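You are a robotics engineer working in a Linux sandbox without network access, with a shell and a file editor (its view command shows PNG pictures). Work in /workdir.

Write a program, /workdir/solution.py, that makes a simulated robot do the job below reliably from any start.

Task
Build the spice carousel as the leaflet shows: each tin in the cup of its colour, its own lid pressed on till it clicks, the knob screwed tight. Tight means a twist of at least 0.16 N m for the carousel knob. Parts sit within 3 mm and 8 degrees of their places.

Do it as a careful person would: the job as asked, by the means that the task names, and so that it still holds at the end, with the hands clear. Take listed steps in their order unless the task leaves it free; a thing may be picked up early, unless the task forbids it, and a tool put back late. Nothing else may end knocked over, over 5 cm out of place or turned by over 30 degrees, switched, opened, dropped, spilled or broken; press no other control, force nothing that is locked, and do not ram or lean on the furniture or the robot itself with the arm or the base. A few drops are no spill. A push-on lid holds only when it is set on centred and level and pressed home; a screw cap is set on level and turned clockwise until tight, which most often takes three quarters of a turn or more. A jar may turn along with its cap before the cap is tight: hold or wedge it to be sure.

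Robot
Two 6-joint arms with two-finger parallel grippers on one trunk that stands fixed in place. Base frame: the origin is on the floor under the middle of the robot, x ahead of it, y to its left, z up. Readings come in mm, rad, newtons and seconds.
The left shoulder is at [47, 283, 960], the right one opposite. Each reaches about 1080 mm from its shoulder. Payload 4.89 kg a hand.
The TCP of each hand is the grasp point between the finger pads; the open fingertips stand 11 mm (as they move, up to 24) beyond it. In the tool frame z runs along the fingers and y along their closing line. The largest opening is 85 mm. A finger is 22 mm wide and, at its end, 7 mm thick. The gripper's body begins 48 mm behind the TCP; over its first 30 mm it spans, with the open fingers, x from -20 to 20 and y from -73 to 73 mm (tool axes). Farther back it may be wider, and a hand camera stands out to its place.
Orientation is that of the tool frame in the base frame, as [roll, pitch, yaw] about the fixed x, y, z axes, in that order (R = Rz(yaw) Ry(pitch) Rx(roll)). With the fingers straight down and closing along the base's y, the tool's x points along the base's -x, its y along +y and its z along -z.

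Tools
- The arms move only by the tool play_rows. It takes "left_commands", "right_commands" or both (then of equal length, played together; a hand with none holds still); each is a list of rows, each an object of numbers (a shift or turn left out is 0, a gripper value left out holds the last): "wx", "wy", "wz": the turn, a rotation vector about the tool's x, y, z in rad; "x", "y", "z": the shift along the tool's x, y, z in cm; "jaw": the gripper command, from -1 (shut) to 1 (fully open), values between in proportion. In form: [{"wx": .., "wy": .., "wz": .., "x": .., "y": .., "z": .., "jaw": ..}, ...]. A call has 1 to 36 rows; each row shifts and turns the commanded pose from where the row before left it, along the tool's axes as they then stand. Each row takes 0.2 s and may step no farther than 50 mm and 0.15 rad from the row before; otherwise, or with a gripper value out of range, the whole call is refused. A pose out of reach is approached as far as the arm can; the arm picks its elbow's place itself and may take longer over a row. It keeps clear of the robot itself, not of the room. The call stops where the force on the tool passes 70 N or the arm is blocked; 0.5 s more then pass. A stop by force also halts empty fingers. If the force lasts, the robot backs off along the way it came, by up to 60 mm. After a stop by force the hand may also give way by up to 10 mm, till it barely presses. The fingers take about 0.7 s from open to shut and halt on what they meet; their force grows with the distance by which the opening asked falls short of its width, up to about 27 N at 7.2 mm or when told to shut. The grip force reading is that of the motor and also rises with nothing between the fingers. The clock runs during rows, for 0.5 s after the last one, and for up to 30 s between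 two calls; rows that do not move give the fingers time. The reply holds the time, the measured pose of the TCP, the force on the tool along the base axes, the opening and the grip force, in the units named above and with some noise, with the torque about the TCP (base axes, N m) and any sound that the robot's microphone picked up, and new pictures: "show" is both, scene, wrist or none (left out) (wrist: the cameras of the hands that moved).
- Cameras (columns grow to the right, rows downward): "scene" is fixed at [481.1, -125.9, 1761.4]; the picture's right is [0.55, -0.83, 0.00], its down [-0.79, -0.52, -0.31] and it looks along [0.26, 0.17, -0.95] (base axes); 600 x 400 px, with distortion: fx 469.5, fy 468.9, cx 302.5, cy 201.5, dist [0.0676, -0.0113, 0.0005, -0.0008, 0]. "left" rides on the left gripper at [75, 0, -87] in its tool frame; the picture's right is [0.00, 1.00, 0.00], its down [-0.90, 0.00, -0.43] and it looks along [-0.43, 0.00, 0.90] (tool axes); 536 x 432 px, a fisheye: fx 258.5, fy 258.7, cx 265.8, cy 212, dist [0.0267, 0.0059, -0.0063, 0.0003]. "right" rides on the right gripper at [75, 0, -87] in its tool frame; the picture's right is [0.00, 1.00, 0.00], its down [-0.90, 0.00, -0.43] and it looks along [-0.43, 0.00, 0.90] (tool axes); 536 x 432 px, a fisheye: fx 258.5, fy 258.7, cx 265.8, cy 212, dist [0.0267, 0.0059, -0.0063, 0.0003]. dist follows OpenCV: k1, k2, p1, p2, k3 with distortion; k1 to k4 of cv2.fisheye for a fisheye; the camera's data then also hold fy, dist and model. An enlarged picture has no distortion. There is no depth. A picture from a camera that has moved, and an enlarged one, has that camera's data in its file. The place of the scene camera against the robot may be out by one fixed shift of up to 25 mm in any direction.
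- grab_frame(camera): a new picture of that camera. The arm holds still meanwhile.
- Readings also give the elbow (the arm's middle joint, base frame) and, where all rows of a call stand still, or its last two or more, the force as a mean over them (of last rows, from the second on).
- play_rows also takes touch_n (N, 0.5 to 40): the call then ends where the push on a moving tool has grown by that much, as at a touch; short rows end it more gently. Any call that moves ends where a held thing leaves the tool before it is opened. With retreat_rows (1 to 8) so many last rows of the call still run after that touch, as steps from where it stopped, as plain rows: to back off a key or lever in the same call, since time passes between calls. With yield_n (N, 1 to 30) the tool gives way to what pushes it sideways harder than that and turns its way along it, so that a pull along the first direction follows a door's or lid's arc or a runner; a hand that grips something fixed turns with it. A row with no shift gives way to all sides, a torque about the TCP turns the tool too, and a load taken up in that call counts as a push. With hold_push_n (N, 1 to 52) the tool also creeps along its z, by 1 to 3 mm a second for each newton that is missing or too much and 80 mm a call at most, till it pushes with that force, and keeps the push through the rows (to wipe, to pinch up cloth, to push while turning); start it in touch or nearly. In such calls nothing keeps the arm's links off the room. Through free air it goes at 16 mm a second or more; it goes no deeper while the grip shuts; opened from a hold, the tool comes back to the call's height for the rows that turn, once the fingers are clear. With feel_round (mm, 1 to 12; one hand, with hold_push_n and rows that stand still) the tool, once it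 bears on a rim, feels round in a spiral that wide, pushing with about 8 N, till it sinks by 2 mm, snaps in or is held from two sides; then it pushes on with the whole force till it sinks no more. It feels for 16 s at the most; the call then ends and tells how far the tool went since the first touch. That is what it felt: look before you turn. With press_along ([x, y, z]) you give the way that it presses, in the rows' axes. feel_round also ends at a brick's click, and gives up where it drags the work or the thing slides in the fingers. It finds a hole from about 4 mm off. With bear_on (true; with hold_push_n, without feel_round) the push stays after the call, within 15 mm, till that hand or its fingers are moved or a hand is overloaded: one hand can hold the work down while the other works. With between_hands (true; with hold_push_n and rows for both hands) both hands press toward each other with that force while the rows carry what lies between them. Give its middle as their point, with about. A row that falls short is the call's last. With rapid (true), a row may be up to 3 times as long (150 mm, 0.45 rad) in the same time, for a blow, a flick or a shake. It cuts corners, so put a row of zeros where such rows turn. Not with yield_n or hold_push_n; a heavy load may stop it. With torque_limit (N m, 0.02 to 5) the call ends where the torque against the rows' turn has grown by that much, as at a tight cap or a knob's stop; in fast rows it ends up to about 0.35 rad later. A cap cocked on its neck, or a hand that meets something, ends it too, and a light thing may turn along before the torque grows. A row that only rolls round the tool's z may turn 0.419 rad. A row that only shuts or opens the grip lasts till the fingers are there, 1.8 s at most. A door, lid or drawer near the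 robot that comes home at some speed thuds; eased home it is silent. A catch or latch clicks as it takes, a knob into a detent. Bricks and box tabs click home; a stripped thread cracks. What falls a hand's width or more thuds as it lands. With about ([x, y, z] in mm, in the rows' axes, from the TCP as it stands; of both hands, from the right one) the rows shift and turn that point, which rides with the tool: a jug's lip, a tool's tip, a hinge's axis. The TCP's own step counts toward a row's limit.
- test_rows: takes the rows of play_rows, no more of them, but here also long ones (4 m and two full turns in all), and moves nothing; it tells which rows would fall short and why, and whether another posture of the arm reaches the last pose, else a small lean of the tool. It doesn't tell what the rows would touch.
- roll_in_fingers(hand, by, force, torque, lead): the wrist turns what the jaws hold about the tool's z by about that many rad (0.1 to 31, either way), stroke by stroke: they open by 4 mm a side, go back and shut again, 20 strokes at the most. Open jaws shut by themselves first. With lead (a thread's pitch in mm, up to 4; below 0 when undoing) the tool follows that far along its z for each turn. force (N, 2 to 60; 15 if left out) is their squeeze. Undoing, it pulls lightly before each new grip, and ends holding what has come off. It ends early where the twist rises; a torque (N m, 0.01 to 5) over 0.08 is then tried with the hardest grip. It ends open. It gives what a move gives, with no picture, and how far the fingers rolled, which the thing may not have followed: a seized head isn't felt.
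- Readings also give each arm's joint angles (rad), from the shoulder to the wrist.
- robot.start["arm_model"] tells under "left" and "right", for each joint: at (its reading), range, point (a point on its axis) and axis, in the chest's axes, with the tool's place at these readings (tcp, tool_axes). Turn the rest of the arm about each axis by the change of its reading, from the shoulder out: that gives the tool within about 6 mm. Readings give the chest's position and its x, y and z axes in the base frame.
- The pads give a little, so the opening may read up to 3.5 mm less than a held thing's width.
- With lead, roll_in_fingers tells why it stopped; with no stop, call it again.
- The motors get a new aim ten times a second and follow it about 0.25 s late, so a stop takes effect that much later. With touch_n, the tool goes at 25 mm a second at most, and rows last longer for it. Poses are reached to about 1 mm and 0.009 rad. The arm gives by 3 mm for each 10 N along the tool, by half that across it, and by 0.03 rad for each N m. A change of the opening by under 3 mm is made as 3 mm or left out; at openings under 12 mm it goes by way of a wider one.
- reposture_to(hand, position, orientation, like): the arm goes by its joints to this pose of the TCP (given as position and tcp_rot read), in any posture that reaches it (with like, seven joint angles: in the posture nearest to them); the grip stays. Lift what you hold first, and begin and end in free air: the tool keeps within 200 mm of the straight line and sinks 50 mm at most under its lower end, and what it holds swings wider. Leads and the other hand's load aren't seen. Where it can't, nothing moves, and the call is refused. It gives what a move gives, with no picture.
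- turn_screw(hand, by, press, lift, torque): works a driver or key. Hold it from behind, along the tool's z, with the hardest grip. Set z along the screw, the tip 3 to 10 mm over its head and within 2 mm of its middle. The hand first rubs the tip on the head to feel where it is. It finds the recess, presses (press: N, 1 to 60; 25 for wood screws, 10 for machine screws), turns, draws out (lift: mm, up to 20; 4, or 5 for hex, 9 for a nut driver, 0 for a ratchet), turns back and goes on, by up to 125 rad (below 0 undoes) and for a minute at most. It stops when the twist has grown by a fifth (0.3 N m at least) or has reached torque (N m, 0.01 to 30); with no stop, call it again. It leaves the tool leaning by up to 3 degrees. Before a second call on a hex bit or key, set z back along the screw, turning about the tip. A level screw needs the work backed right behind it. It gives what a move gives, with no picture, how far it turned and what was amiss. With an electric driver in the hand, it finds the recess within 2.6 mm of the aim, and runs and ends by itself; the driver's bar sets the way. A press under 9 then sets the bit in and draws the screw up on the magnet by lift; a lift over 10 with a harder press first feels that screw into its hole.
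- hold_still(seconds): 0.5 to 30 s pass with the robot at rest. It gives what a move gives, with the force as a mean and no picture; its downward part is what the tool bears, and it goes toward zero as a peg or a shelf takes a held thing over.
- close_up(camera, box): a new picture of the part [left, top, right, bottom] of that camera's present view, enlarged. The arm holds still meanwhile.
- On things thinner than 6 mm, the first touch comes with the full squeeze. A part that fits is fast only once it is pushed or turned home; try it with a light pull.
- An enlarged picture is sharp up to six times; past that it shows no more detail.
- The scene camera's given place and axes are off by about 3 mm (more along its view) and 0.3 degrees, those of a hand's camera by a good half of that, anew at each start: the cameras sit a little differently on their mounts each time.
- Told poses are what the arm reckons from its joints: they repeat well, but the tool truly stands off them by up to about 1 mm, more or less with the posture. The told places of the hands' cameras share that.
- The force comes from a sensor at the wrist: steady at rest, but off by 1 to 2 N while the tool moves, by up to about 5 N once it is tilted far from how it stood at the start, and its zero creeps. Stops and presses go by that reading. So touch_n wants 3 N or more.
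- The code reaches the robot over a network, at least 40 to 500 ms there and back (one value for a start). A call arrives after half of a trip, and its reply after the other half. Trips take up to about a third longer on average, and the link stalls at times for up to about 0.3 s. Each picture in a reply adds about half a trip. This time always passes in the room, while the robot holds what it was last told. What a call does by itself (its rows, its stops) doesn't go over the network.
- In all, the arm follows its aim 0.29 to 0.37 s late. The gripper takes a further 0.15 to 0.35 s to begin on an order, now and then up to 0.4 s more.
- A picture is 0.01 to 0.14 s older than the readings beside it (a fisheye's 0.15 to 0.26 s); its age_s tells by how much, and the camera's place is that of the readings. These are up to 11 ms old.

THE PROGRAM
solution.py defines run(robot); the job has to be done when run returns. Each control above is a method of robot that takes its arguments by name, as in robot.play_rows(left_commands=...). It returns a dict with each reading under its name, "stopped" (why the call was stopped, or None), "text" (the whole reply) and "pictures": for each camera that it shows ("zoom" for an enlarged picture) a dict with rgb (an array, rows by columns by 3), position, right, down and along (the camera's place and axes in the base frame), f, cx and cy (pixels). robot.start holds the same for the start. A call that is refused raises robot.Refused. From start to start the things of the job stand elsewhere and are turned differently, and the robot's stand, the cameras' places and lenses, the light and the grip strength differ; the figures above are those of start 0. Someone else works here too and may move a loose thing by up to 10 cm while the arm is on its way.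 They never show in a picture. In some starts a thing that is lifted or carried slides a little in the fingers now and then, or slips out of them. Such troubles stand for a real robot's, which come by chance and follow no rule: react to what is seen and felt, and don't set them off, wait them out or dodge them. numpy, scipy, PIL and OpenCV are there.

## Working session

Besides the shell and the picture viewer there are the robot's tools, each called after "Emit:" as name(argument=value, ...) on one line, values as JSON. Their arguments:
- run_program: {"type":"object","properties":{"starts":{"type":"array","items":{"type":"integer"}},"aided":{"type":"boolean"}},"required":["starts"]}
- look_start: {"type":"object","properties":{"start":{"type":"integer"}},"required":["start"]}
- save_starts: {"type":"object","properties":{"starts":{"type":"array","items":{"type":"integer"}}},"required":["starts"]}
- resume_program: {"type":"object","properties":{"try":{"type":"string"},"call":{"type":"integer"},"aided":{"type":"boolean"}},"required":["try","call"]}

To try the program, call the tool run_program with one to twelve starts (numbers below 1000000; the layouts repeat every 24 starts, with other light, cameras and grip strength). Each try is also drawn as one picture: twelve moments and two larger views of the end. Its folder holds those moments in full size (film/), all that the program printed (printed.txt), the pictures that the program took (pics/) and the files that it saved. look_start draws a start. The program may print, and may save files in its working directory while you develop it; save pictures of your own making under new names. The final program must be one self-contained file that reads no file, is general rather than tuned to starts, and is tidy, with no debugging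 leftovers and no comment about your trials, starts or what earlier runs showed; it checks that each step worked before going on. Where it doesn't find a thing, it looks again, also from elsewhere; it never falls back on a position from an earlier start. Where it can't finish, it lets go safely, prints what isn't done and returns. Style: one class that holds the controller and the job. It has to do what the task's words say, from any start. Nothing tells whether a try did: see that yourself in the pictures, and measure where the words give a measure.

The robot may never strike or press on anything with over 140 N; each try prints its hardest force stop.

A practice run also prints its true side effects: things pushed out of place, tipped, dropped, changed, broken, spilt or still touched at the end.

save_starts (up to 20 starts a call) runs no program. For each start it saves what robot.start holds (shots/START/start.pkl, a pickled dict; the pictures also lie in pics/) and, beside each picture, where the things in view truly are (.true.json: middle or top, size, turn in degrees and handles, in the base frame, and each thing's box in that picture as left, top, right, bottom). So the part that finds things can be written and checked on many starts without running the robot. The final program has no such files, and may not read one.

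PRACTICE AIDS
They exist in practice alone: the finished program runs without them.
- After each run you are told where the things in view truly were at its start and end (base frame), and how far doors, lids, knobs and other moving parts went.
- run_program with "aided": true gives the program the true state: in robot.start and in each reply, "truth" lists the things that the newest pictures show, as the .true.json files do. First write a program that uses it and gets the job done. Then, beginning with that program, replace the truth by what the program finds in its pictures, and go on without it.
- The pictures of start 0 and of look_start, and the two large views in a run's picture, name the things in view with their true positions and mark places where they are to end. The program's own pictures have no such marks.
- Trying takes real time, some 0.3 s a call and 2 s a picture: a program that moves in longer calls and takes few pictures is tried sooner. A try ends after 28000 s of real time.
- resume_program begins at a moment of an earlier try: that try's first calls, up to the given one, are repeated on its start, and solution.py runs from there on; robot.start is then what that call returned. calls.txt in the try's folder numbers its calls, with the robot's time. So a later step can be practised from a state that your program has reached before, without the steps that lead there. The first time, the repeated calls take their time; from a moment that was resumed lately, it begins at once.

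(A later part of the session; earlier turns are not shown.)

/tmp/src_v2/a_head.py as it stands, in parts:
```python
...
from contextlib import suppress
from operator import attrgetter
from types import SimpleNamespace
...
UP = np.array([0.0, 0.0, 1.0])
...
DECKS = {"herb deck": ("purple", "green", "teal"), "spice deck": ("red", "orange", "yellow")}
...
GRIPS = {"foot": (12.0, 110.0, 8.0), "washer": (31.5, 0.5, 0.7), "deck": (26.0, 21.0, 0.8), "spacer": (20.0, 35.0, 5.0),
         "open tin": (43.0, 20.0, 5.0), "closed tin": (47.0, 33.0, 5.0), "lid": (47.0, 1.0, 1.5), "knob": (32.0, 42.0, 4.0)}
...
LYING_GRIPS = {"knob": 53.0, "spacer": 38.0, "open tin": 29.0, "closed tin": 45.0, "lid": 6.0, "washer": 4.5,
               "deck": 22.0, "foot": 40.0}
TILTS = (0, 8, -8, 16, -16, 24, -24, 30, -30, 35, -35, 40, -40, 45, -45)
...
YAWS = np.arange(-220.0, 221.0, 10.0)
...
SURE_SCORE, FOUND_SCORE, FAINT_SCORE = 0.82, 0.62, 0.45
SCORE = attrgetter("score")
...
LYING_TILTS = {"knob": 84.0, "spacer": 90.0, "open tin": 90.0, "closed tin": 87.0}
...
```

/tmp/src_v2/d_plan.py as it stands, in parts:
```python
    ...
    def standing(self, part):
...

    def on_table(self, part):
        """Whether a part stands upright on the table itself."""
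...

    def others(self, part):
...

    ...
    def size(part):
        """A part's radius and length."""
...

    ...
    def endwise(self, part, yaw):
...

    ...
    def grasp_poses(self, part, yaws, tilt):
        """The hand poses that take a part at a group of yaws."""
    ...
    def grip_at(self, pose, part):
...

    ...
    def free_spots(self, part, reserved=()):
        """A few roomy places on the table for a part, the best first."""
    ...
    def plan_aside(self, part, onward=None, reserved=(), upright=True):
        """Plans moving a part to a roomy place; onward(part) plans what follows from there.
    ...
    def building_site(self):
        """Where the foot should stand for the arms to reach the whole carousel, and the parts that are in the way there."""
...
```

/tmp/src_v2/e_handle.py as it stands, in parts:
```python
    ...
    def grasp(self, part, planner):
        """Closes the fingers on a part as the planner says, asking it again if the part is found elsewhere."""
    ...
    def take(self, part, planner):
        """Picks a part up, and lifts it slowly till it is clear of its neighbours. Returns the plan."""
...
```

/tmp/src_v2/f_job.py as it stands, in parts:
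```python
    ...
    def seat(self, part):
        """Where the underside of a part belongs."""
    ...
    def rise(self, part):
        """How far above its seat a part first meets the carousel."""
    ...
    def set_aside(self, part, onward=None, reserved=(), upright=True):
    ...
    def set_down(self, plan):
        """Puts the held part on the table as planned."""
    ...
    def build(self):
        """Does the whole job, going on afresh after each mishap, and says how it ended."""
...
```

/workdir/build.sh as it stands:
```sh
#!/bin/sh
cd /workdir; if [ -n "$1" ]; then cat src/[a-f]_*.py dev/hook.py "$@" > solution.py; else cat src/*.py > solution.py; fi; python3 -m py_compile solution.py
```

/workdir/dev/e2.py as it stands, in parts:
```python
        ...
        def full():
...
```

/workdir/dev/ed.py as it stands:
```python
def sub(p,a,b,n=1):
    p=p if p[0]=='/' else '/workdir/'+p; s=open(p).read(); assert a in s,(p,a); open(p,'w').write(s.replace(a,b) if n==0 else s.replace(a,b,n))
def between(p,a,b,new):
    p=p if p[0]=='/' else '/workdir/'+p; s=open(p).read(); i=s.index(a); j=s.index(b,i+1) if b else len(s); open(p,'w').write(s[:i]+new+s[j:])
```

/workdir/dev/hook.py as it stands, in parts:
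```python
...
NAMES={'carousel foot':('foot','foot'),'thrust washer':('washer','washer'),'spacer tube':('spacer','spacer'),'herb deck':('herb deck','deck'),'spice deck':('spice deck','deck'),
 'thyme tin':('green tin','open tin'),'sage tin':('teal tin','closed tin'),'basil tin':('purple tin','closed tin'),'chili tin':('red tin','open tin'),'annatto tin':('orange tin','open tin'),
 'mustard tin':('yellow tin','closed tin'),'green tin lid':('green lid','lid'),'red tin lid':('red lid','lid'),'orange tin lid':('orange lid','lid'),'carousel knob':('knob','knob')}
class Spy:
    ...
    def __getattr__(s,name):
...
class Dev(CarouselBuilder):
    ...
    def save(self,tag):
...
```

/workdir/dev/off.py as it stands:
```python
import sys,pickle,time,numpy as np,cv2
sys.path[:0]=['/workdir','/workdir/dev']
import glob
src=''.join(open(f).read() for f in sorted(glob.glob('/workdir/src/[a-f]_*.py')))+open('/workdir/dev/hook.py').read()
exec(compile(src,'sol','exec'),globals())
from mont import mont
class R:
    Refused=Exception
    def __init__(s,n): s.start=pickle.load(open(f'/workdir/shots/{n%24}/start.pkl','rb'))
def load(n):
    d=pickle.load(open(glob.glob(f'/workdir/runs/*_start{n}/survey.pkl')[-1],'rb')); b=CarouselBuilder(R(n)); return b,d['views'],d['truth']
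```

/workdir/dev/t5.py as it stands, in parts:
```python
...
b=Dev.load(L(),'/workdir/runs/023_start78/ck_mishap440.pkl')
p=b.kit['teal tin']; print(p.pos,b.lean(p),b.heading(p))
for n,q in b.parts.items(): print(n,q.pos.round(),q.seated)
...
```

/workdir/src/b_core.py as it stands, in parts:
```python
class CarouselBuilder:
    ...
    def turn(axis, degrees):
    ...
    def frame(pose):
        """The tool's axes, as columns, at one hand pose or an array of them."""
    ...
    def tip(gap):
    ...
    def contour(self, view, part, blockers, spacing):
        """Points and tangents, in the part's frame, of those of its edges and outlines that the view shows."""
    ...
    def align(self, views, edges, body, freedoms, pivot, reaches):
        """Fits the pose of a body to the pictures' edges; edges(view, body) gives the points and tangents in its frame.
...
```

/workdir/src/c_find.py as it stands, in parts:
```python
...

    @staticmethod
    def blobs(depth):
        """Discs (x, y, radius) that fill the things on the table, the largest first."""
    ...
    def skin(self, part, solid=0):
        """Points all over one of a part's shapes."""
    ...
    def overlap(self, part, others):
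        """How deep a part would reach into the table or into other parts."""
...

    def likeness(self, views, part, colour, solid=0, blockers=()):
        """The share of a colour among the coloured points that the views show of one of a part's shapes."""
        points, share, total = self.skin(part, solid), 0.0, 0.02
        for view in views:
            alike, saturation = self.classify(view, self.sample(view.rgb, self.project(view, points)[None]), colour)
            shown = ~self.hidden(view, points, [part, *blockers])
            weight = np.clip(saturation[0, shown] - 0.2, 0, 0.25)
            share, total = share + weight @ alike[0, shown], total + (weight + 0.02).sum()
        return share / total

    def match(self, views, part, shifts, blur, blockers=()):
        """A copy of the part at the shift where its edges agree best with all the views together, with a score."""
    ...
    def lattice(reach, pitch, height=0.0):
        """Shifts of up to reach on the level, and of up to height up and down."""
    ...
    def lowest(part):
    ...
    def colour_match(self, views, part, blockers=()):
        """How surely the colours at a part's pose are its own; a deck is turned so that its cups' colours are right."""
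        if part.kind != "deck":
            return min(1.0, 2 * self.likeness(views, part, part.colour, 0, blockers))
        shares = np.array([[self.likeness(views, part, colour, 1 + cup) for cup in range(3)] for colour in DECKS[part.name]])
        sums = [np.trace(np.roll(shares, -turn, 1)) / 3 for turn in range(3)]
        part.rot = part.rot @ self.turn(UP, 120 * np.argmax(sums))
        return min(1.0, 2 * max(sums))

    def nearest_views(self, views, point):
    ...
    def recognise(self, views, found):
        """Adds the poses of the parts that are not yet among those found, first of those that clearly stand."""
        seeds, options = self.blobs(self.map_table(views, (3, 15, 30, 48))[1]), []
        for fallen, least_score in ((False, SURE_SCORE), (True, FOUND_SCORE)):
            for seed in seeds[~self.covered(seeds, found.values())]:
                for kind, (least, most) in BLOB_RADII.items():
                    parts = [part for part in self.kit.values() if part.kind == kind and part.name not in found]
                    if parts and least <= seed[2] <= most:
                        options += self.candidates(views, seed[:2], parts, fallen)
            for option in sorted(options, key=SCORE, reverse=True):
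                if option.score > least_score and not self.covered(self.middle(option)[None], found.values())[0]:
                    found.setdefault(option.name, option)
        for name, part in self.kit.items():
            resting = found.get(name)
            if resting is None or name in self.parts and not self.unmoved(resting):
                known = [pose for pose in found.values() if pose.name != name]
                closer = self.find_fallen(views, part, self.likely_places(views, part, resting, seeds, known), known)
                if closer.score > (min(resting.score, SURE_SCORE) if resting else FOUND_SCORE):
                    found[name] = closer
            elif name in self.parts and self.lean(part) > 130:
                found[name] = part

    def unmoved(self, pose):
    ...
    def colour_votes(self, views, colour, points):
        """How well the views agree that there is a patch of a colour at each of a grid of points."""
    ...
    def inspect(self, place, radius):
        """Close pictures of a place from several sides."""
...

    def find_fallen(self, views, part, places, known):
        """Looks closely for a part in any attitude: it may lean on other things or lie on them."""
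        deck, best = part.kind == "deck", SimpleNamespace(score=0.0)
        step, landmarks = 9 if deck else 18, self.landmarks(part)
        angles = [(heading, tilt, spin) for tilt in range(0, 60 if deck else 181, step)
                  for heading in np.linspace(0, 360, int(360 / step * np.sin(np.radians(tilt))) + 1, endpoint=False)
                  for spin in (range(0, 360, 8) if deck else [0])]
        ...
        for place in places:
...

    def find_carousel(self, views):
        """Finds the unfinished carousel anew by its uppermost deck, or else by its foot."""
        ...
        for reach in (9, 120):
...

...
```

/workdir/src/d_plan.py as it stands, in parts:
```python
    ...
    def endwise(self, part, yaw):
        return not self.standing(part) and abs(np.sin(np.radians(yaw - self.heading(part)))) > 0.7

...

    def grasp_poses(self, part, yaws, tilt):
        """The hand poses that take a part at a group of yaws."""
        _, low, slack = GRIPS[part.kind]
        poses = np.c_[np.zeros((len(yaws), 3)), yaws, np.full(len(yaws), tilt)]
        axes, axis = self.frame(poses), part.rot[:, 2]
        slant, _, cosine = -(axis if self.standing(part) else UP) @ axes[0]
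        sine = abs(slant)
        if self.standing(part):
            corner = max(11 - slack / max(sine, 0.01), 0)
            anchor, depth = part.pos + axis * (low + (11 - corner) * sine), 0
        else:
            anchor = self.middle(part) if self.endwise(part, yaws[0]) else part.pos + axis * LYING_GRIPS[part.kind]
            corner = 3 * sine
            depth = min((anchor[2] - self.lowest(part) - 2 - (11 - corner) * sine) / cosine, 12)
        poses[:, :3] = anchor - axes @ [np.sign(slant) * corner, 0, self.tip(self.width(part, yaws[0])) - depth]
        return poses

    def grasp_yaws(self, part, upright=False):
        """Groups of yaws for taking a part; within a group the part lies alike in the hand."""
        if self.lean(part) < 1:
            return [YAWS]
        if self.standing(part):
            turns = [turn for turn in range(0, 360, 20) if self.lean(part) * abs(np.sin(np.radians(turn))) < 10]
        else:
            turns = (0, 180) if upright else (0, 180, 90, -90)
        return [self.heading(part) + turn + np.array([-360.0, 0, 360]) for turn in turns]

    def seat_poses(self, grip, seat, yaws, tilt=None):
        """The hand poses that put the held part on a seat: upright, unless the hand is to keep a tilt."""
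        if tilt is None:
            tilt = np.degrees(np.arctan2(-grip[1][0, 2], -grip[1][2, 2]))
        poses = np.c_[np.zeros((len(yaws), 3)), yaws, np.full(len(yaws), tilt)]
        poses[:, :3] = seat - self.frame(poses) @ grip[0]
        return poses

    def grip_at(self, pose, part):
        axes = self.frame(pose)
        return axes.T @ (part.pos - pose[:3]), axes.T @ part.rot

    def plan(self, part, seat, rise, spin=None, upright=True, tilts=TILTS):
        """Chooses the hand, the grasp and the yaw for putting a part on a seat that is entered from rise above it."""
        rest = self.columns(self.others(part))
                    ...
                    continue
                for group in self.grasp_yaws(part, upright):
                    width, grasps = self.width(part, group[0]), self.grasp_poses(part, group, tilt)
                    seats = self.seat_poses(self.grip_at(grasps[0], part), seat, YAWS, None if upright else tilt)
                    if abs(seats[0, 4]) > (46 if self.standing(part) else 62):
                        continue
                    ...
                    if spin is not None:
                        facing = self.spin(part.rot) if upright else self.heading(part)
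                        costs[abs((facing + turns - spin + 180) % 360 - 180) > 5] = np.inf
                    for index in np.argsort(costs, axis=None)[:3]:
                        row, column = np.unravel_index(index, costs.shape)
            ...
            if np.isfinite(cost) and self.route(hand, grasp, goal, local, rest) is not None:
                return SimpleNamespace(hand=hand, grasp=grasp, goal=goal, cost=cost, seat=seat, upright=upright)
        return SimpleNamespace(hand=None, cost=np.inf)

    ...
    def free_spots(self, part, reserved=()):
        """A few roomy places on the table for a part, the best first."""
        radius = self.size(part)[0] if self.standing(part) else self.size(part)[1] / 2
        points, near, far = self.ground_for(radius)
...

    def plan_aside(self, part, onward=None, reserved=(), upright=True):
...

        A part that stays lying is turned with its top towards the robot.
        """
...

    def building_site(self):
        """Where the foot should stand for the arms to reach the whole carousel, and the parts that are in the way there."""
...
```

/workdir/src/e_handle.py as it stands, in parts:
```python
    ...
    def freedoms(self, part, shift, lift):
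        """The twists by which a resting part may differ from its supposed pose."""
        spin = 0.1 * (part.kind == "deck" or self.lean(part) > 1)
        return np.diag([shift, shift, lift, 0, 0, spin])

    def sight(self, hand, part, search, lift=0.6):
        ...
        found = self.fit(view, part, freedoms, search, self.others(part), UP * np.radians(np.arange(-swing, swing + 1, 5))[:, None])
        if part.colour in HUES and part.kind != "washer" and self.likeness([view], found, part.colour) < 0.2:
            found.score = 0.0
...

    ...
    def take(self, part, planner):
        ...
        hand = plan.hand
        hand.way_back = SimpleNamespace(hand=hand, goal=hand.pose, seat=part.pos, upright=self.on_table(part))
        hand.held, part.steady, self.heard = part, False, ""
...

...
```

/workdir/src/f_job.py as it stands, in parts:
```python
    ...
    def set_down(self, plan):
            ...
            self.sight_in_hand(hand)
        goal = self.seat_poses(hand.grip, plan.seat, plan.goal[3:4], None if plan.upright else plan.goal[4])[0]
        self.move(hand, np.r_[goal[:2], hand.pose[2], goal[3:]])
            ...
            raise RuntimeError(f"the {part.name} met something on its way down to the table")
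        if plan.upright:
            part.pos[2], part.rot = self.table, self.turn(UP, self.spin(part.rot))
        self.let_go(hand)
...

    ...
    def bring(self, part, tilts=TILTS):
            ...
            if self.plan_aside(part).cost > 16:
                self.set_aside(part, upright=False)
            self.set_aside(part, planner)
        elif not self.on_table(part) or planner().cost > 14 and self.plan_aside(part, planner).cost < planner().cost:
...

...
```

```bash
cd /workdir; cat > /tmp/e3.py <<'EOF'
import sys; sys.path.insert(0,'/workdir/dev')
from ed import *
B='/workdir/src/b_core.py'; C='/workdir/src/c_find.py'; D='/workdir/src/d_plan.py'; E='/workdir/src/e_handle.py'; F='/workdir/src/f_job.py'; A='/workdir/src/a_head.py'
sub(A,'from operator import','from itertools import product\nfrom operator import')
sub(C,'''    def likeness(self, views, part, colour, solid=0, blockers=()):
        """The share of a colour among the coloured points that the views show of one of a part's shapes."""
        points, share, total = self.skin(part, solid), 0.0, 0.02
''','''    def likeness(self, views, part, points, colour, blockers=()):
        """The share of a colour among those points of a part that the views show: a half if they show none."""
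        share, total = 0.01, 0.02
''')
sub(C,'''2 * self.likeness(views, part, part.colour, 0, blockers))
        shares = np.array([[self.likeness(views, part, colour, 1 + cup) for cup in range(3)] for colour in DECKS[part.name]])
''','''2 * self.likeness(views, part, self.skin(part), part.colour, blockers))
        shares = np.array([[self.likeness(views, part, self.skin(part, 1 + cup), colour) for cup in range(3)]
                           for colour in DECKS[part.name]])
''')
sub(E,'self.likeness([view], found, part.colour) < 0.2','self.likeness([view], found, self.skin(found), part.colour) < 0.2')
sub(C,'''            elif name in self.parts and self.lean(part) > 130:
                found[name] = part
''','')
between(C,'    def find_fallen(','    def find_carousel(','''    def judge(self, views, part, blockers):
        """Scores a pose by its edges and colours, and by whether there is room for it."""
        score = self.match(views, part, np.zeros((1, 3)), 0.5, blockers).score
        score *= self.colour_match(views, part, blockers) * (self.overlap(part, blockers) < 4)
        if part.kind == "open tin":
            # Its edges are much alike either way up, but only its top is coloured.
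            points = self.skin(part)
            heights = (points - part.pos) @ part.rot[:, 2]
            top, underside = (self.likeness(views, part, points[abs(heights - height) < 0.1], part.colour, blockers)
                              for height in (self.size(part)[1], 0))
            score *= 1.05 if top > underside else 0.8
        # An upturned lid shows all the edges of an upright one, and those of its hollow as well.
        return score + 0.15 * (part.kind == "lid" and self.lean(part) > 130 and score > SURE_SCORE)

    def find_fallen(self, views, part, places, known):
        """Looks closely for a part in any attitude: it may lean on other things or lie on them."""
        deck, best = part.kind == "deck", SimpleNamespace(score=0.0)
        step, pitch, blur = (9, 4, 2.5) if deck else (18, 3, 1.5)
        angles = [(heading, tilt, spin) for tilt in range(0, 60 if deck else 181, step)
                  for heading in np.linspace(0, 360, int(360 / step * np.sin(np.radians(tilt))) + 1, endpoint=False)
                  for spin in (range(0, 360, 8) if deck else [0])]
        rots, landmarks = Rotation.from_euler("ZYZ", angles, degrees=True).as_matrix(), self.landmarks(part)
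        for place in places:
            close = self.inspect(place, 125 if deck else self.size(part)[1] / 2 + 45) or self.nearest_views(views, place)
            blockers = [other for other in known if np.linalg.norm(other.pos - place) < 170]
            origins, chosen = place - rots @ landmarks[0][0], range(len(rots))
            if deck:
                votes = sum(self.colour_votes(views, colour, (origins + rots @ at)[None])[0] for at, colour in landmarks)
                chosen = np.argsort(-votes)[:40]
            trials = [self.match(close, SimpleNamespace(**{**vars(part), "pos": origins[index], "rot": rots[index]}),
                                 self.lattice(15, pitch, 16), blur, blockers) for index in chosen]
            for trial in sorted(trials, key=SCORE)[-16:]:
                trial = self.align(close, lambda view, body: self.contour(view, body, blockers, 3.0), trial,
                                   np.diag([5, 5, 5, 0.2, 0.2, 0.2]), self.middle(trial), [4, 3.5, 3, 2.5, 2, 1.5, 1.2, 1, 1])
                trial.score = self.judge(close, trial, blockers)
                best = max(best, trial, key=SCORE)
            if best.score > SURE_SCORE:
                break
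        return self.settled(best) if best.score else best

    def settled(self, part):
        """Rounds a fitted pose off: plumb if it nearly is, on the table if it nearly is, and a tube the right way up."""
        middle = self.middle(part)
        if part.kind in ("washer", "spacer") and self.lean(part) > 90:
            part.rot = part.rot @ self.turn([0, 1, 0], 180)
        if self.slant(part) < 4:
            part.rot = self.turn(UP, self.spin(part.rot)) @ self.turn([0, 1, 0], 0 if self.standing(part) else 180)
        part.pos = part.pos + middle - self.middle(part)
        if abs(self.lowest(part) - self.table) < 2.5:
            part.pos[2] += self.table - self.lowest(part)
        return part

''')
sub(D,'''    @staticmethod
    def heading(part):''','''    def slant(self, part):
        """How far a part's axis is from the vertical, whichever way up it is."""
        return 90 - abs(90 - self.lean(part))

    @staticmethod
    def heading(part):''')
sub(D,'return not self.standing(part) and abs(np.sin','return self.slant(part) >= 50 and abs(np.sin')
between(D,'    def grasp_poses(','    def grip_at(','''    def grasp_poses(self, part, yaws, tilt):
        """The hand poses that take a part at a group of yaws."""
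        _, low, slack = GRIPS[part.kind]
        poses = np.c_[np.zeros((len(yaws), 3)), yaws, np.full(len(yaws), tilt)]
        axes, axis = self.frame(poses), part.rot[:, 2]
        from_top = self.standing(part) or part.kind in ("lid", "washer") and axis @ axes[0][:, 2] < -0.6
        askew, _, cosine = -(axis if from_top else UP) @ axes[0]
        sine = abs(askew)
        if from_top:
            corner = max(11 - slack / max(sine, 0.01), 0)
            anchor, depth = part.pos + axis * (low + (11 - corner) * sine), 0
        else:
            anchor = self.middle(part) if self.endwise(part, yaws[0]) else part.pos + axis * LYING_GRIPS[part.kind]
            corner = 3 * sine
            depth = min((anchor[2] - self.lowest(part) - 2 - (11 - corner) * sine) / cosine, 12)
        poses[:, :3] = anchor - axes @ [np.sign(askew) * corner, 0, self.tip(self.width(part, yaws[0])) - depth]
        return poses

    def grasp_yaws(self, part, upright=False):
        """Groups of yaws for taking a part; within a group the part lies alike in the hand."""
        if self.slant(part) < 1:
            return [YAWS]
        if self.slant(part) < 50:
            turns = [turn for turn in range(0, 360, 20) if self.slant(part) * abs(np.sin(np.radians(turn))) < 10]
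        else:
            turns = (0, 180) if upright else (0, 180, 90, -90)
        return [self.heading(part) + turn + np.array([-360.0, 0, 360]) for turn in turns]

    def seat_poses(self, grip, seat, yaws, lean=0.0):
        """The hand poses that put the held part on a seat, upright or with a lean."""
        x, y, z = grip[1][:, 2]
        tilt = np.degrees(np.arctan2(-x, -z))
        tilt = tilt - np.sign(tilt) * lean if abs(y) < 0.7 else 0.0
        poses = np.c_[np.zeros((len(yaws), 3)), yaws, np.full(len(yaws), tilt)]
        poses[:, :3] = seat - self.frame(poses) @ grip[0]
        return poses

''')
sub(D,'def plan(self, part, seat, rise, spin=None, upright=True, tilts=TILTS):\n        """Chooses the hand, the grasp and the yaw for putting a part on a seat that is entered from rise above it."""',
 '''def plan(self, part, seat, rise, spin=None, lean=0.0, tilts=TILTS):
        """Chooses the hand, the grasp and the yaw for putting a part on a seat that is entered from rise above it.

        Where it matters, spin tells how an upright part is to be turned there, or where a lying one is to point.
        """''')
sub(D,'''                for group in self.grasp_yaws(part, upright):
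                    width, grasps = self.width(part, group[0]), self.grasp_poses(part, group, tilt)
                    seats = self.seat_poses(self.grip_at(grasps[0], part), seat, YAWS, None if upright else tilt)
''','''                for group in self.grasp_yaws(part, not lean):
                    width, grasps = self.width(part, group[0]), self.grasp_poses(part, group, tilt)
                    grip = self.grip_at(grasps[0], part)
                    seats = self.seat_poses(grip, seat, YAWS, lean)
''')
sub(D,'''                        facing = self.spin(part.rot) if upright else self.heading(part)
                        costs[abs((facing + turns - spin + 180) % 360 - 180) > 5] = np.inf
''','''                        x, y, _ = (self.frame(seats) @ grip[1][:, 2]).T
                        facing = np.degrees(np.arctan2(y, x)) if lean else self.spin(part.rot) + turns
                        costs += np.where(abs((facing - spin + 180) % 360 - 180) > 5, np.inf, 0)
''')
sub(D,'seat=seat, upright=upright)','seat=seat, lean=lean)')
sub(D,'radius = self.size(part)[0] if self.standing(part) else self.size(part)[1] / 2','radius = max(self.size(part) * [1, 0 if self.standing(part) else 0.5])')
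between(D,'        A part that stays lying is turned','    def building_site(','''        A part that is not stood up is laid with its top towards the robot.
        """
        best = SimpleNamespace(hand=None, cost=np.inf)
        lean, headings = (0.0, [None]) if upright else (LYING_TILTS.get(part.kind, 90.0), [180, 140, 220])
        for rank, (spot, heading) in enumerate(product(self.free_spots(part, reserved), headings)):
            posed = self.posed(part, self.turn(UP, heading or 0) @ self.turn([0, 1, 0], lean), spot)
            plan = self.plan(part, posed.pos, 40, heading, lean)
            plan.cost += rank / 2
            if onward and plan.cost < best.cost:
                plan.cost += onward(posed).cost
            best = min(best, plan, key=lambda option: option.cost)
            if best.cost < 8 + 2 * rank:
                break
        return best

''')
sub(E,'self.lean(part) > 1)\n        return np.diag','self.slant(part) > 1)\n        return np.diag')
sub(E,'seat=part.pos, upright=self.on_table(part))','seat=part.pos, lean=self.lean(part))')
sub(F,'plan.goal[3:4], None if plan.upright else plan.goal[4])[0]','plan.goal[3:4], plan.lean)[0]')
sub(F,'''        if plan.upright:
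''','''        if plan.lean < 1 and plan.seat[2] < self.table + 2.5:
''')
sub(F,'''                self.set_aside(part, upright=False)
''','''                self.set_aside(part, lambda laid: self.plan(laid, np.r_[self.middle(laid)[:2], self.table], 40), upright=False)
''')
EOF
python3 /tmp/e3.py; cat dev/t3.py; grep -n "upright" src/*.py | cut -c1-170
```

```text
from off import *
from multiprocessing import Pool
def one(n):
    cv2.setNumThreads(1)
    b,V,T=load(n); V=V[:8]; b.table=740.; t=time.time()
    for v in V: v.bare=b.bare_map(v); v.patches={}
    b.white=np.exp(np.insert(np.median([v.tint for v in V],0),1,0))
    F={}; b.recognise(V,F)
    for k,f in F.items(): p=b.kit[k]; p.pos,p.rot=f.pos,f.rot; b.parts[k]=p
    b.note_clutter(V); site,way=b.building_site()
    im=np.dstack([np.clip(b.ground,0,120)]*3).astype(np.uint8)
    for c,col in [(c,(0,0,255)) for c in b.clutter[:-1]]+[(c,(0,255,0)) for c in b.columns(b.parts.values(),False)]+[((*site[:2],69),(255,255,0))]: cv2.circle(im,(int((c[0]-480)/3),int((c[1]+520)/3)),int(c[2]/3),col,1)
    y=int((b.clutter[-1][1]+400+520)/3); im[max(y,0)]=255
    out=f'{n} n={len(F)} min={min((round(f.score,2),k) for k,f in F.items())} clutter={len(b.clutter)} site={site[:2]} way={[p.name for p in way]} '
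    for p in way: del b.parts[p.name]
    p=b.plan(b.parts['foot'],site,40); out+=f'foot:{p.cost:.0f} '; b.parts['foot'].pos=site
    for step,name in [(s,p.name) for s,p in b.steps_left()[1:]]:
        if name not in b.parts: continue
        part=b.parts[name]; seat=b.seat(part) if name!='knob' else None
        p=b.plan(part,seat,b.rise(part),b.wanted_spin(part)) if seat is not None else b.plan_aside(part,lambda q:b.plan(q,b.seat(part),15,tilts=(0,)))
        out+=f'{p.cost:.0f} '
        if p.hand and seat is not None: part.rot=b.turn(UP,b.spin(part.rot)+p.goal[3]-p.grasp[3]); b.active=p.hand
        if seat is not None: part.pos=seat
    return out+f'{time.time()-t:.0f}s',im
if __name__=='__main__':
    R=Pool(2).map(one,range(24,28))
    for r in R: print(r[0])
    mont([r[1] for r in R],'/workdir/pics/m1.png',6)
src/c_find.py:248:        # An upturned lid shows all the edges of an upright one, and those of its hollow as well.
src/d_plan.py:21:        """Whether a part stands upright on the table itself."""
src/d_plan.py:37:        """Parts and clutter as upright columns (x, y, radius, top, half side of a square that the radius rounds)."""
src/d_plan.py:150:    def grasp_yaws(self, part, upright=False):
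src/d_plan.py:157:            turns = (0, 180) if upright else (0, 180, 90, -90)
src/d_plan.py:161:        """The hand poses that put the held part on a seat, upright or with a lean."""
src/d_plan.py:176:        Where it matters, spin tells how an upright part is to be turned there, or where a lying one is to point.
src/d_plan.py:230:    def plan_aside(self, part, onward=None, reserved=(), upright=True):
src/d_plan.py:236:        lean, headings = (0.0, [None]) if upright else (LYING_TILTS.get(part.kind, 90.0), [180, 140, 220])
src/f_job.py:39:    def set_aside(self, part, onward=None, reserved=(), upright=True):
src/f_job.py:40:        self.set_down(self.take(part, lambda: self.plan_aside(part, onward, reserved, upright)))
src/f_job.py:72:                self.set_aside(part, lambda laid: self.plan(laid, np.r_[self.middle(laid)[:2], self.table], 40), upright=False)
```

```bash
cd /workdir; cat > dev/t9.py <<'EOF'
from off import *
import os,glob; os.chdir('/tmp')
from multiprocessing import Pool
class L:
    Refused=Exception; n=0
    def log(s,*a): pass
def one(i):
    rng=np.random.default_rng(i); runs=sorted(glob.glob('/workdir/runs/02[12]_*'))
    while True:
        name=rng.choice(['purple tin','green tin','teal tin','green lid','spacer','red tin','yellow tin','red lid','orange tin','washer'])
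        f=f"{rng.choice(runs)}/ck_{name.replace(' ','_')}.pkl"
        if os.path.exists(f): break
    b=Dev.load(L(),f); p=b.kit[name]; t=time.process_time()
    lean=rng.choice([LYING_TILTS.get(p.kind,90),180],p=[.65,.35]) if p.kind not in('spacer','washer') else 90
    for _ in range(200):
        q=b.posed(p,b.turn(UP,rng.uniform(0,360))@b.turn([0,1,0],lean),p.pos[:2]+rng.normal(0,35,2))
        if b.overlap(q,b.others(p))<0.1: break
    p.pos,p.rot=q.pos,q.rot; out=f'{i} {f[-32:]} lean {lean} at {b.middle(p).round()[:2]} h={b.heading(p):.0f}: '
    def planner(posed=p): return b.plan(posed,b.seat(p),b.rise(p))
    def do(plan):
        grip=b.grip_at(plan.grasp,p); ax=b.frame(plan.goal); p.pos,p.rot=plan.goal[:3]+ax@grip[0],ax@grip[1]
        if plan.lean<1: p.rot=np.eye(3); p.pos[2]=b.table
        return f'[{plan.hand.name[0]} {plan.grasp[3:].round()}->{plan.goal[3:].round()} c={plan.cost:.0f} lean={b.lean(p):.0f} low={b.lowest(p)-b.table:.1f}] '
    if b.plan_aside(p).cost>16:
        plan=b.plan_aside(p,lambda laid:b.plan(laid,np.r_[b.middle(laid)[:2],b.table],40),upright=False)
        if plan.hand is None: return out+'FAIL lay'
        out+=do(plan)
    plan=b.plan_aside(p,planner)
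    if plan.hand is None: return out+'FAIL up'
    return out+do(plan)+f'{time.process_time()-t:.0f}s'
if __name__=='__main__':
    for r in Pool(2).imap(one,map(int,sys.argv[1:]) if sys.argv[1:] else range(60)): print(r,flush=True)
EOF
OMP_NUM_THREADS=1 python3 dev/t9.py
```

```text
0 /runs/021_start56/ck_red_tin.pkl lean 90.0 at [770. 127.] h=6: [l [-84.   0.]->[50.  0.] c=10 lean=90 low=0.0] [l [-40.  40.]->[ 50. -50.] c=7 lean=0 low=0.0] 7s
1 r/runs/022_start53/ck_spacer.pkl lean 90 at [ 747. -355.] h=-18: [r [ 72. -35.]->[-50.   0.] c=30 lean=90 low=0.0] [l [40. 30.]->[ 70. -60.] c=13 lean=0 low=0.0] 5s
2 ns/021_start56/ck_orange_tin.pkl lean 90.0 at [647. 357.] h=-67: [l [-67. -40.]->[-60.  50.] c=6 lean=0 low=0.0] 0s
3 ns/021_start49/ck_orange_tin.pkl lean 90.0 at [788. 292.] h=-72: [l [-72. -40.]->[-60.  50.] c=6 lean=0 low=0.0] 1s
4 /runs/022_start59/ck_red_lid.pkl lean 90 at [811. 259.] h=-9: [l [81.  0.]->[-90.   0.] c=10 lean=90 low=0.0] [l [ 0. 40.]->[ 40. -50.] c=7 lean=0 low=0.0] 4s
5 r/runs/022_start53/ck_spacer.pkl lean 90 at [ 775. -305.] h=103: FAIL lay
6 r/runs/022_start53/ck_spacer.pkl lean 90 at [ 646. -314.] h=124: [r [-56.  45.]->[-50. -45.] c=12 lean=0 low=0.0] 2s
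7 ns/022_start58/ck_yellow_tin.pkl lean 180.0 at [ 798. -129.] h=81: [r [-20.  45.]->[-40. -48.] c=19 lean=87 low=-0.0] [r [-40.  35.]->[-30. -52.] c=9 lean=0 low=0.0] 4s
8 /runs/021_start56/ck_red_lid.pkl lean 180 at [640.  52.] h=115: [l [10. 40.]->[ 40. -50.] c=16 lean=90 low=0.0] [l [40. 40.]->[ 30. -50.] c=9 lean=0 low=0.0] 9s
9 r/runs/022_start58/ck_spacer.pkl lean 90 at [577. -18.] h=103: [r [103. -40.]->[60. 50.] c=10 lean=0 low=0.0] 2s
10 /runs/022_start59/ck_red_lid.pkl lean 90 at [797. 307.] h=-62: [l [-62. -40.]->[-60.  50.] c=7 lean=0 low=0.0] 1s
11 uns/021_start49/ck_green_tin.pkl lean 90.0 at [844. 357.] h=-143: [l [37.  0.]->[40.  0.] c=12 lean=90 low=0.0] [l [-140.  -40.]->[-70.  50.] c=11 lean=0 low=0.0] 3s
12 ns/021_start56/ck_yellow_tin.pkl lean 180.0 at [ 699. -226.] h=68: [r [160.  45.]->[  0. -48.] c=26 lean=87 low=-0.0] [r [ 0. 45.]->[ 50. -42.] c=9 lean=0 low=0.0] 4s
13 ns/022_start58/ck_orange_tin.pkl lean 180.0 at [735. 212.] h=-68: [l [30. 40.]->[ 40. -50.] c=15 lean=90 low=0.0] [l [40. 40.]->[ 50. -50.] c=6 lean=0 low=0.0] 4s
14 ns/022_start51/ck_yellow_tin.pkl lean 180.0 at [787. -44.] h=-50: [r [-20.  45.]->[-40. -48.] c=17 lean=87 low=-0.0] [r [-40.  40.]->[-40. -47.] c=8 lean=0 low=0.0] 3s
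15 r/runs/022_start55/ck_washer.pkl lean 90 at [ 663. -154.] h=-66: [r [114.   0.]->[0. 0.] c=11 lean=90 low=0.0] [r [ 0. 45.]->[-10. -45.] c=14 lean=0 low=0.0] 5s
16 /runs/022_start53/ck_red_tin.pkl lean 90.0 at [749. -89.] h=34: [r [-56. -16.]->[90.  0.] c=13 lean=90 low=0.0] [r [ 0. 45.]->[-50. -45.] c=10 lean=0 low=0.0] 6s
17 /runs/022_start58/ck_red_lid.pkl lean 90 at [599. 371.] h=-159: [l [21. 40.]->[ 20. -50.] c=8 lean=0 low=0.0] 0s
18 ns/022_start51/ck_orange_tin.pkl lean 180.0 at [737. 361.] h=-157: [l [ 0. 40.]->[  0. -50.] c=11 lean=90 low=0.0] [l [ 0. 40.]->[  0. -50.] c=6 lean=0 low=0.0] 2s
19 /runs/022_start52/ck_red_tin.pkl lean 180.0 at [ 749. -130.] h=99: [r [ 0. 45.]->[  0. -45.] c=17 lean=90 low=0.0] [r [ 0. 40.]->[-30. -50.] c=9 lean=0 low=0.0] 6s
20 ns/021_start56/ck_orange_tin.pkl lean 90.0 at [743. 308.] h=44: [l [ 44. -40.]->[10. 50.] c=6 lean=0 low=0.0] 0s
21 r/runs/022_start55/ck_spacer.pkl lean 90 at [660. 203.] h=32: [l [ 32. -30.]->[20. 60.] c=9 lean=0 low=0.0] 1s
22 /runs/022_start51/ck_red_lid.pkl lean 90 at [675. 485.] h=32: [l [ 32. -40.]->[30. 50.] c=8 lean=0 low=0.0] 1s
23 ns/022_start55/ck_purple_tin.pkl lean 87.0 at [594. -36.] h=46: [r [ 46. -30.]->[40. 57.] c=11 lean=0 low=0.0] 1s
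24 uns/021_start56/ck_green_lid.pkl lean 90 at [725.  43.] h=-153: [l [-63.   0.]->[-90.   0.] c=10 lean=90 low=0.0] [r [ 0. 40.]->[100. -50.] c=8 lean=0 low=0.0] 3s
25 /runs/021_start49/ck_red_tin.pkl lean 90.0 at [659. 131.] h=78: [l [ 78. -40.]->[20. 50.] c=8 lean=0 low=0.0] 1s
26 ns/022_start52/ck_orange_tin.pkl lean 90.0 at [890. 375.] h=24: FAIL lay
27 ns/022_start55/ck_purple_tin.pkl lean 87.0 at [637. -21.] h=44: [r [-46.   0.]->[90.  0.] c=8 lean=87 low=0.0] [r [ 0. 40.]->[-10. -47.] c=6 lean=0 low=0.0] 2s
28 ns/022_start58/ck_yellow_tin.pkl lean 180.0 at [796. -84.] h=-84: [r [ 0. 45.]->[-40. -48.] c=20 lean=87 low=0.0] [r [-40.  35.]->[-30. -52.] c=9 lean=0 low=0.0] 4s
29 r/runs/021_start48/ck_washer.pkl lean 90 at [761. -86.] h=-178: [r [2. 0.]->[0. 0.] c=12 lean=90 low=0.0] [r [ 0. 40.]->[120. -50.] c=15 lean=0 low=0.0] 7s
30 uns/021_start50/ck_green_tin.pkl lean 90.0 at [761. 423.] h=33: [l [-57.   0.]->[50.  0.] c=8 lean=90 low=0.0] [l [-40.  40.]->[-40. -50.] c=6 lean=0 low=0.0] 3s
31 /runs/022_start58/ck_red_tin.pkl lean 90.0 at [620. 359.] h=-118: [l [62. 40.]->[ 40. -50.] c=6 lean=0 low=0.0] 1s
32 ns/021_start49/ck_orange_tin.pkl lean 90.0 at [831. 285.] h=136: [l [-44.  40.]->[ 50. -50.] c=7 lean=0 low=0.0] 1s
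33 ns/022_start52/ck_orange_tin.pkl lean 90.0 at [836. 273.] h=-33: [l [57.  0.]->[-50.   0.] c=11 lean=90 low=0.0] [l [40. 40.]->[ 40. -50.] c=9 lean=0 low=0.0] 8s
34 ns/021_start48/ck_purple_tin.pkl lean 180.0 at [697. -49.] h=87: [r [-20.  40.]->[  0. -53.] c=31 lean=87 low=0.0] [r [ 0. 35.]->[ 10. -52.] c=9 lean=0 low=0.0] 4s
35 uns/022_start51/ck_green_tin.pkl lean 90.0 at [727. 272.] h=-23: [l [67.  0.]->[-90.   0.] c=10 lean=90 low=0.0] [l [ 0. 45.]->[ 30. -45.] c=7 lean=0 low=0.0] 3s
36 uns/021_start50/ck_green_lid.pkl lean 90 at [765. 273.] h=-38: [l [52.  0.]->[-90.   0.] c=11 lean=90 low=0.0] [l [ 0. 40.]->[  0. -50.] c=8 lean=0 low=0.0] 5s
37 uns/022_start55/ck_green_tin.pkl lean 180.0 at [784. 390.] h=25: [l [90. 45.]->[ 40. -45.] c=17 lean=90 low=0.0] [r [40. 40.]->[ 70. -50.] c=6 lean=0 low=0.0] 2s
38 runs/022_start52/ck_teal_tin.pkl lean 87.0 at [ 798. -322.] h=-101: [r [ 79. -30.]->[  0. -30.] c=12 lean=87 low=0.0] [r [ 0. 40.]->[  0. -47.] c=10 lean=0 low=0.0] 2s
39 r/runs/022_start53/ck_washer.pkl lean 90 at [726. 146.] h=-166: [l [14. 40.]->[-100.  -50.] c=14 lean=0 low=0.0] 3s
40 /runs/022_start55/ck_red_tin.pkl lean 180.0 at [658.   2.] h=-21: [l [ 0. 40.]->[  0. -50.] c=13 lean=90 low=0.0] [l [ 0. 40.]->[ 20. -50.] c=7 lean=0 low=0.0] 4s
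41 ns/022_start59/ck_yellow_tin.pkl lean 180.0 at [655. -41.] h=45: [r [-10.  45.]->[-40. -48.] c=19 lean=87 low=-0.0] [r [-40.  35.]->[-30. -52.] c=8 lean=0 low=0.0] 5s
42 ns/022_start52/ck_yellow_tin.pkl lean 180.0 at [ 704. -253.] h=-86: [r [ 0. 35.]->[  0. -58.] c=15 lean=87 low=-0.0] [r [ 0. 35.]->[-20. -52.] c=7 lean=0 low=0.0] 2s
43 r/runs/021_start48/ck_spacer.pkl lean 90 at [ 554. -140.] h=7: [r [  7. -30.]->[10. 60.] c=11 lean=0 low=0.0] 1s
44 ns/021_start49/ck_yellow_tin.pkl lean 87.0 at [ 696. -205.] h=146: [r [-34.  35.]->[-20. -52.] c=8 lean=0 low=0.0] 1s
45 r/runs/022_start53/ck_washer.pkl lean 90 at [725. 206.] h=-170: [l [10. 40.]->[-100.  -50.] c=14 lean=0 low=0.0] 3s
46 /runs/022_start58/ck_red_tin.pkl lean 90.0 at [680. 291.] h=98: [l [-82.  45.]->[-60. -45.] c=8 lean=0 low=0.0] 0s
47 ns/022_start55/ck_purple_tin.pkl lean 180.0 at [ 607. -100.] h=167: [r [ 0. 45.]->[  0. -48.] c=12 lean=87 low=0.0] [r [ 0. 40.]->[-10. -47.] c=6 lean=0 low=0.0] 2s
48 uns/022_start51/ck_green_tin.pkl lean 90.0 at [742. 247.] h=-82: [l [98.  0.]->[0. 0.] c=10 lean=90 low=0.0] [l [ 0. 45.]->[ 30. -45.] c=7 lean=0 low=0.0] 3s
49 ns/022_start51/ck_purple_tin.pkl lean 87.0 at [756. -40.] h=5: [r [95.  0.]->[-50.   0.] c=25 lean=87 low=0.0] [l [-140.  -30.]->[-100.   57.] c=15 lean=0 low=0.0] 7s
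50 /runs/022_start58/ck_red_lid.pkl lean 90 at [701. 430.] h=-10: [l [-10. -40.]->[-10.  50.] c=8 lean=0 low=0.0] 0s
51 uns/022_start59/ck_green_lid.pkl lean 90 at [ 824. -124.] h=92: [r [-88.  -8.]->[ 0. -8.] c=10 lean=90 low=0.0] [r [ 0. 45.]->[-30. -45.] c=7 lean=0 low=0.0] 2s
52 runs/022_start53/ck_teal_tin.pkl lean 87.0 at [ 834. -291.] h=2: [r [2. 0.]->[-140.    0.] c=18 lean=87 low=0.0] [r [40. 35.]->[100. -52.] c=10 lean=0 low=0.0] 4s
53 ns/022_start55/ck_yellow_tin.pkl lean 87.0 at [ 747. -114.] h=-24: [r [66. 16.]->[-90.   0.] c=12 lean=87 low=-0.1] [r [ 1. 35.]->[-30. -52.] c=8 lean=0 low=0.0] 5s
54 uns/021_start50/ck_green_lid.pkl lean 90 at [834. 216.] h=29: [l [-151.    0.]->[0. 0.] c=12 lean=90 low=0.0] [l [ 0. 40.]->[  0. -50.] c=8 lean=0 low=0.0] 4s
55 /runs/022_start58/ck_red_lid.pkl lean 90 at [599. 439.] h=83: [l [ 83. -40.]->[40. 50.] c=9 lean=0 low=0.0] 1s
56 uns/022_start55/ck_green_lid.pkl lean 90 at [725.  95.] h=-7: [l [-97.   0.]->[50.  0.] c=12 lean=90 low=0.0] [l [-40.  40.]->[-110.  -50.] c=8 lean=0 low=0.0] 8s
57 ns/022_start55/ck_purple_tin.pkl lean 87.0 at [634. -65.] h=56: [r [ 56. -30.]->[50. 57.] c=6 lean=0 low=0.0] 1s
58 /runs/021_start56/ck_red_tin.pkl lean 180.0 at [740.  88.] h=88: [l [10. 45.]->[ 40. -45.] c=21 lean=90 low=0.0] [l [40. 40.]->[ 50. -50.] c=7 lean=0 low=0.0] 7s
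59 ns/021_start49/ck_yellow_tin.pkl lean 87.0 at [ 635. -237.] h=67: [r [ 67. -35.]->[50. 52.] c=8 lean=0 low=0.0] 1s
```

```bash
cd /workdir; cat > dev/r4.py <<'EOF'
# stress: drop parts on purpose during the lift, or lay them down / turn them over first
class Dropper(Spy):
    drop=None
    def play_rows(s,**k):
        f=Spy.__getattr__(s,'play_rows')
        if s.drop is None or s.drop[0]+'_commands' not in k or 'touch_n' in k or 'hold_push_n' in k: return f(**k)
        key=s.drop[0]+'_commands'; rows=[dict(r) for r in k[key]]; left=max(s.drop[1],0)
        if 'jaw' in rows[0]: s.drop=None; return f(**k)
        if len(rows)<=left: s.drop=(s.drop[0],left-len(rows)-3); return f(**k)
        rows=rows[:left+4]; rows[left]['jaw']=1.0; rows+=[{}]*2; s.drop=None; s.log('>> DROP')
        r=dict(f(**{key:rows[:36]})); r['stopped']='the held thing left the tool'; return r
class Stress(Dev):
    arm=False
    def bring(self,part,*a):
        self.dropped=getattr(self,'dropped',set())
        if part.name not in self.dropped:
            self.dropped.add(part.name); u=RNG.random()
            flat=part.kind in ('open tin','closed tin','lid','spacer')
            if flat and u<(0.7 if part.kind=='spacer' else 0.35):
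                self.robot.log('>> LAY',part.name)
                spot=self.free_spots(part)[0]
                if part.kind!='spacer' and u<0.17:
                    self.set_aside(part,None,(),False); self.robot.log('>> FLIP',part.name)
                    q=self.posed(part,self.turn([0,1,0],180),self.middle(part)[:2])
                    self.set_down(self.take(part,lambda:self.plan(part,q.pos,40,None,180.0)))
                else:
                    h=10*int(RNG.integers(-18,18)); lean=LYING_TILTS.get(part.kind,90.0)
                    q=self.posed(part,self.turn(UP,h)@self.turn([0,1,0],lean),spot)
                    if self.plan(part,q.pos,40,h,lean).hand is None: self.set_aside(part,None,(),False)
                    else: self.set_down(self.take(part,lambda:self.plan(part,q.pos,40,h,lean)))
                part.pos,part.rot=np.r_[part.pos[:2]+20,self.table+60],np.eye(3)
                raise RuntimeError('laid on purpose')
            self.arm=u>0.7 or part.kind=='knob' and u>0.3
        return super().bring(part,*a)
    def note_grip(self,hand):
        super().note_grip(hand)
        if self.arm: self.arm=False; self.robot.drop=(hand.name,int(RNG.integers(1,8)))
def run(robot):
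    import traceback
    global RNG; RNG=np.random.default_rng(int(robot.start['right_position'][0]*10))
    b=Stress(Dropper(robot))
    import builtins; P=builtins.print
    globals()['print']=lambda *a,**k: P(*a,**k) if 'file' in k or not str(a[0]).startswith('Mishap') else None
    try: b.build(); b.save('end')
    except Exception as e:
        P('CRASH',repr(e)); b.robot.log(traceback.format_exc())
EOF
./build.sh dev/r4.py; OMP_NUM_THREADS=1 python3 dev/t3.py
```

```text
24 n=15 min=(np.float64(0.8), 'foot') clutter=88 site=[774.  32.] way=[] foot:0 10 6 3 1 0 0 3 2 0 0 1 1 0 7 20s
25 n=15 min=(np.float64(0.86), 'foot') clutter=82 site=[792.  14.] way=[] foot:1 10 6 1 1 2 2 3 5 1 0 1 1 0 10 20s
26 n=15 min=(np.float64(0.83), 'knob') clutter=74 site=[792. 110.] way=[] foot:0 6 8 2 0 8 2 3 1 1 0 1 1 3 inf 18s
27 n=15 min=(np.float64(0.85), 'foot') clutter=73 site=[786. 128.] way=[] foot:1 13 7 1 1 10 1 3 1 1 0 1 1 1 17 18s
```

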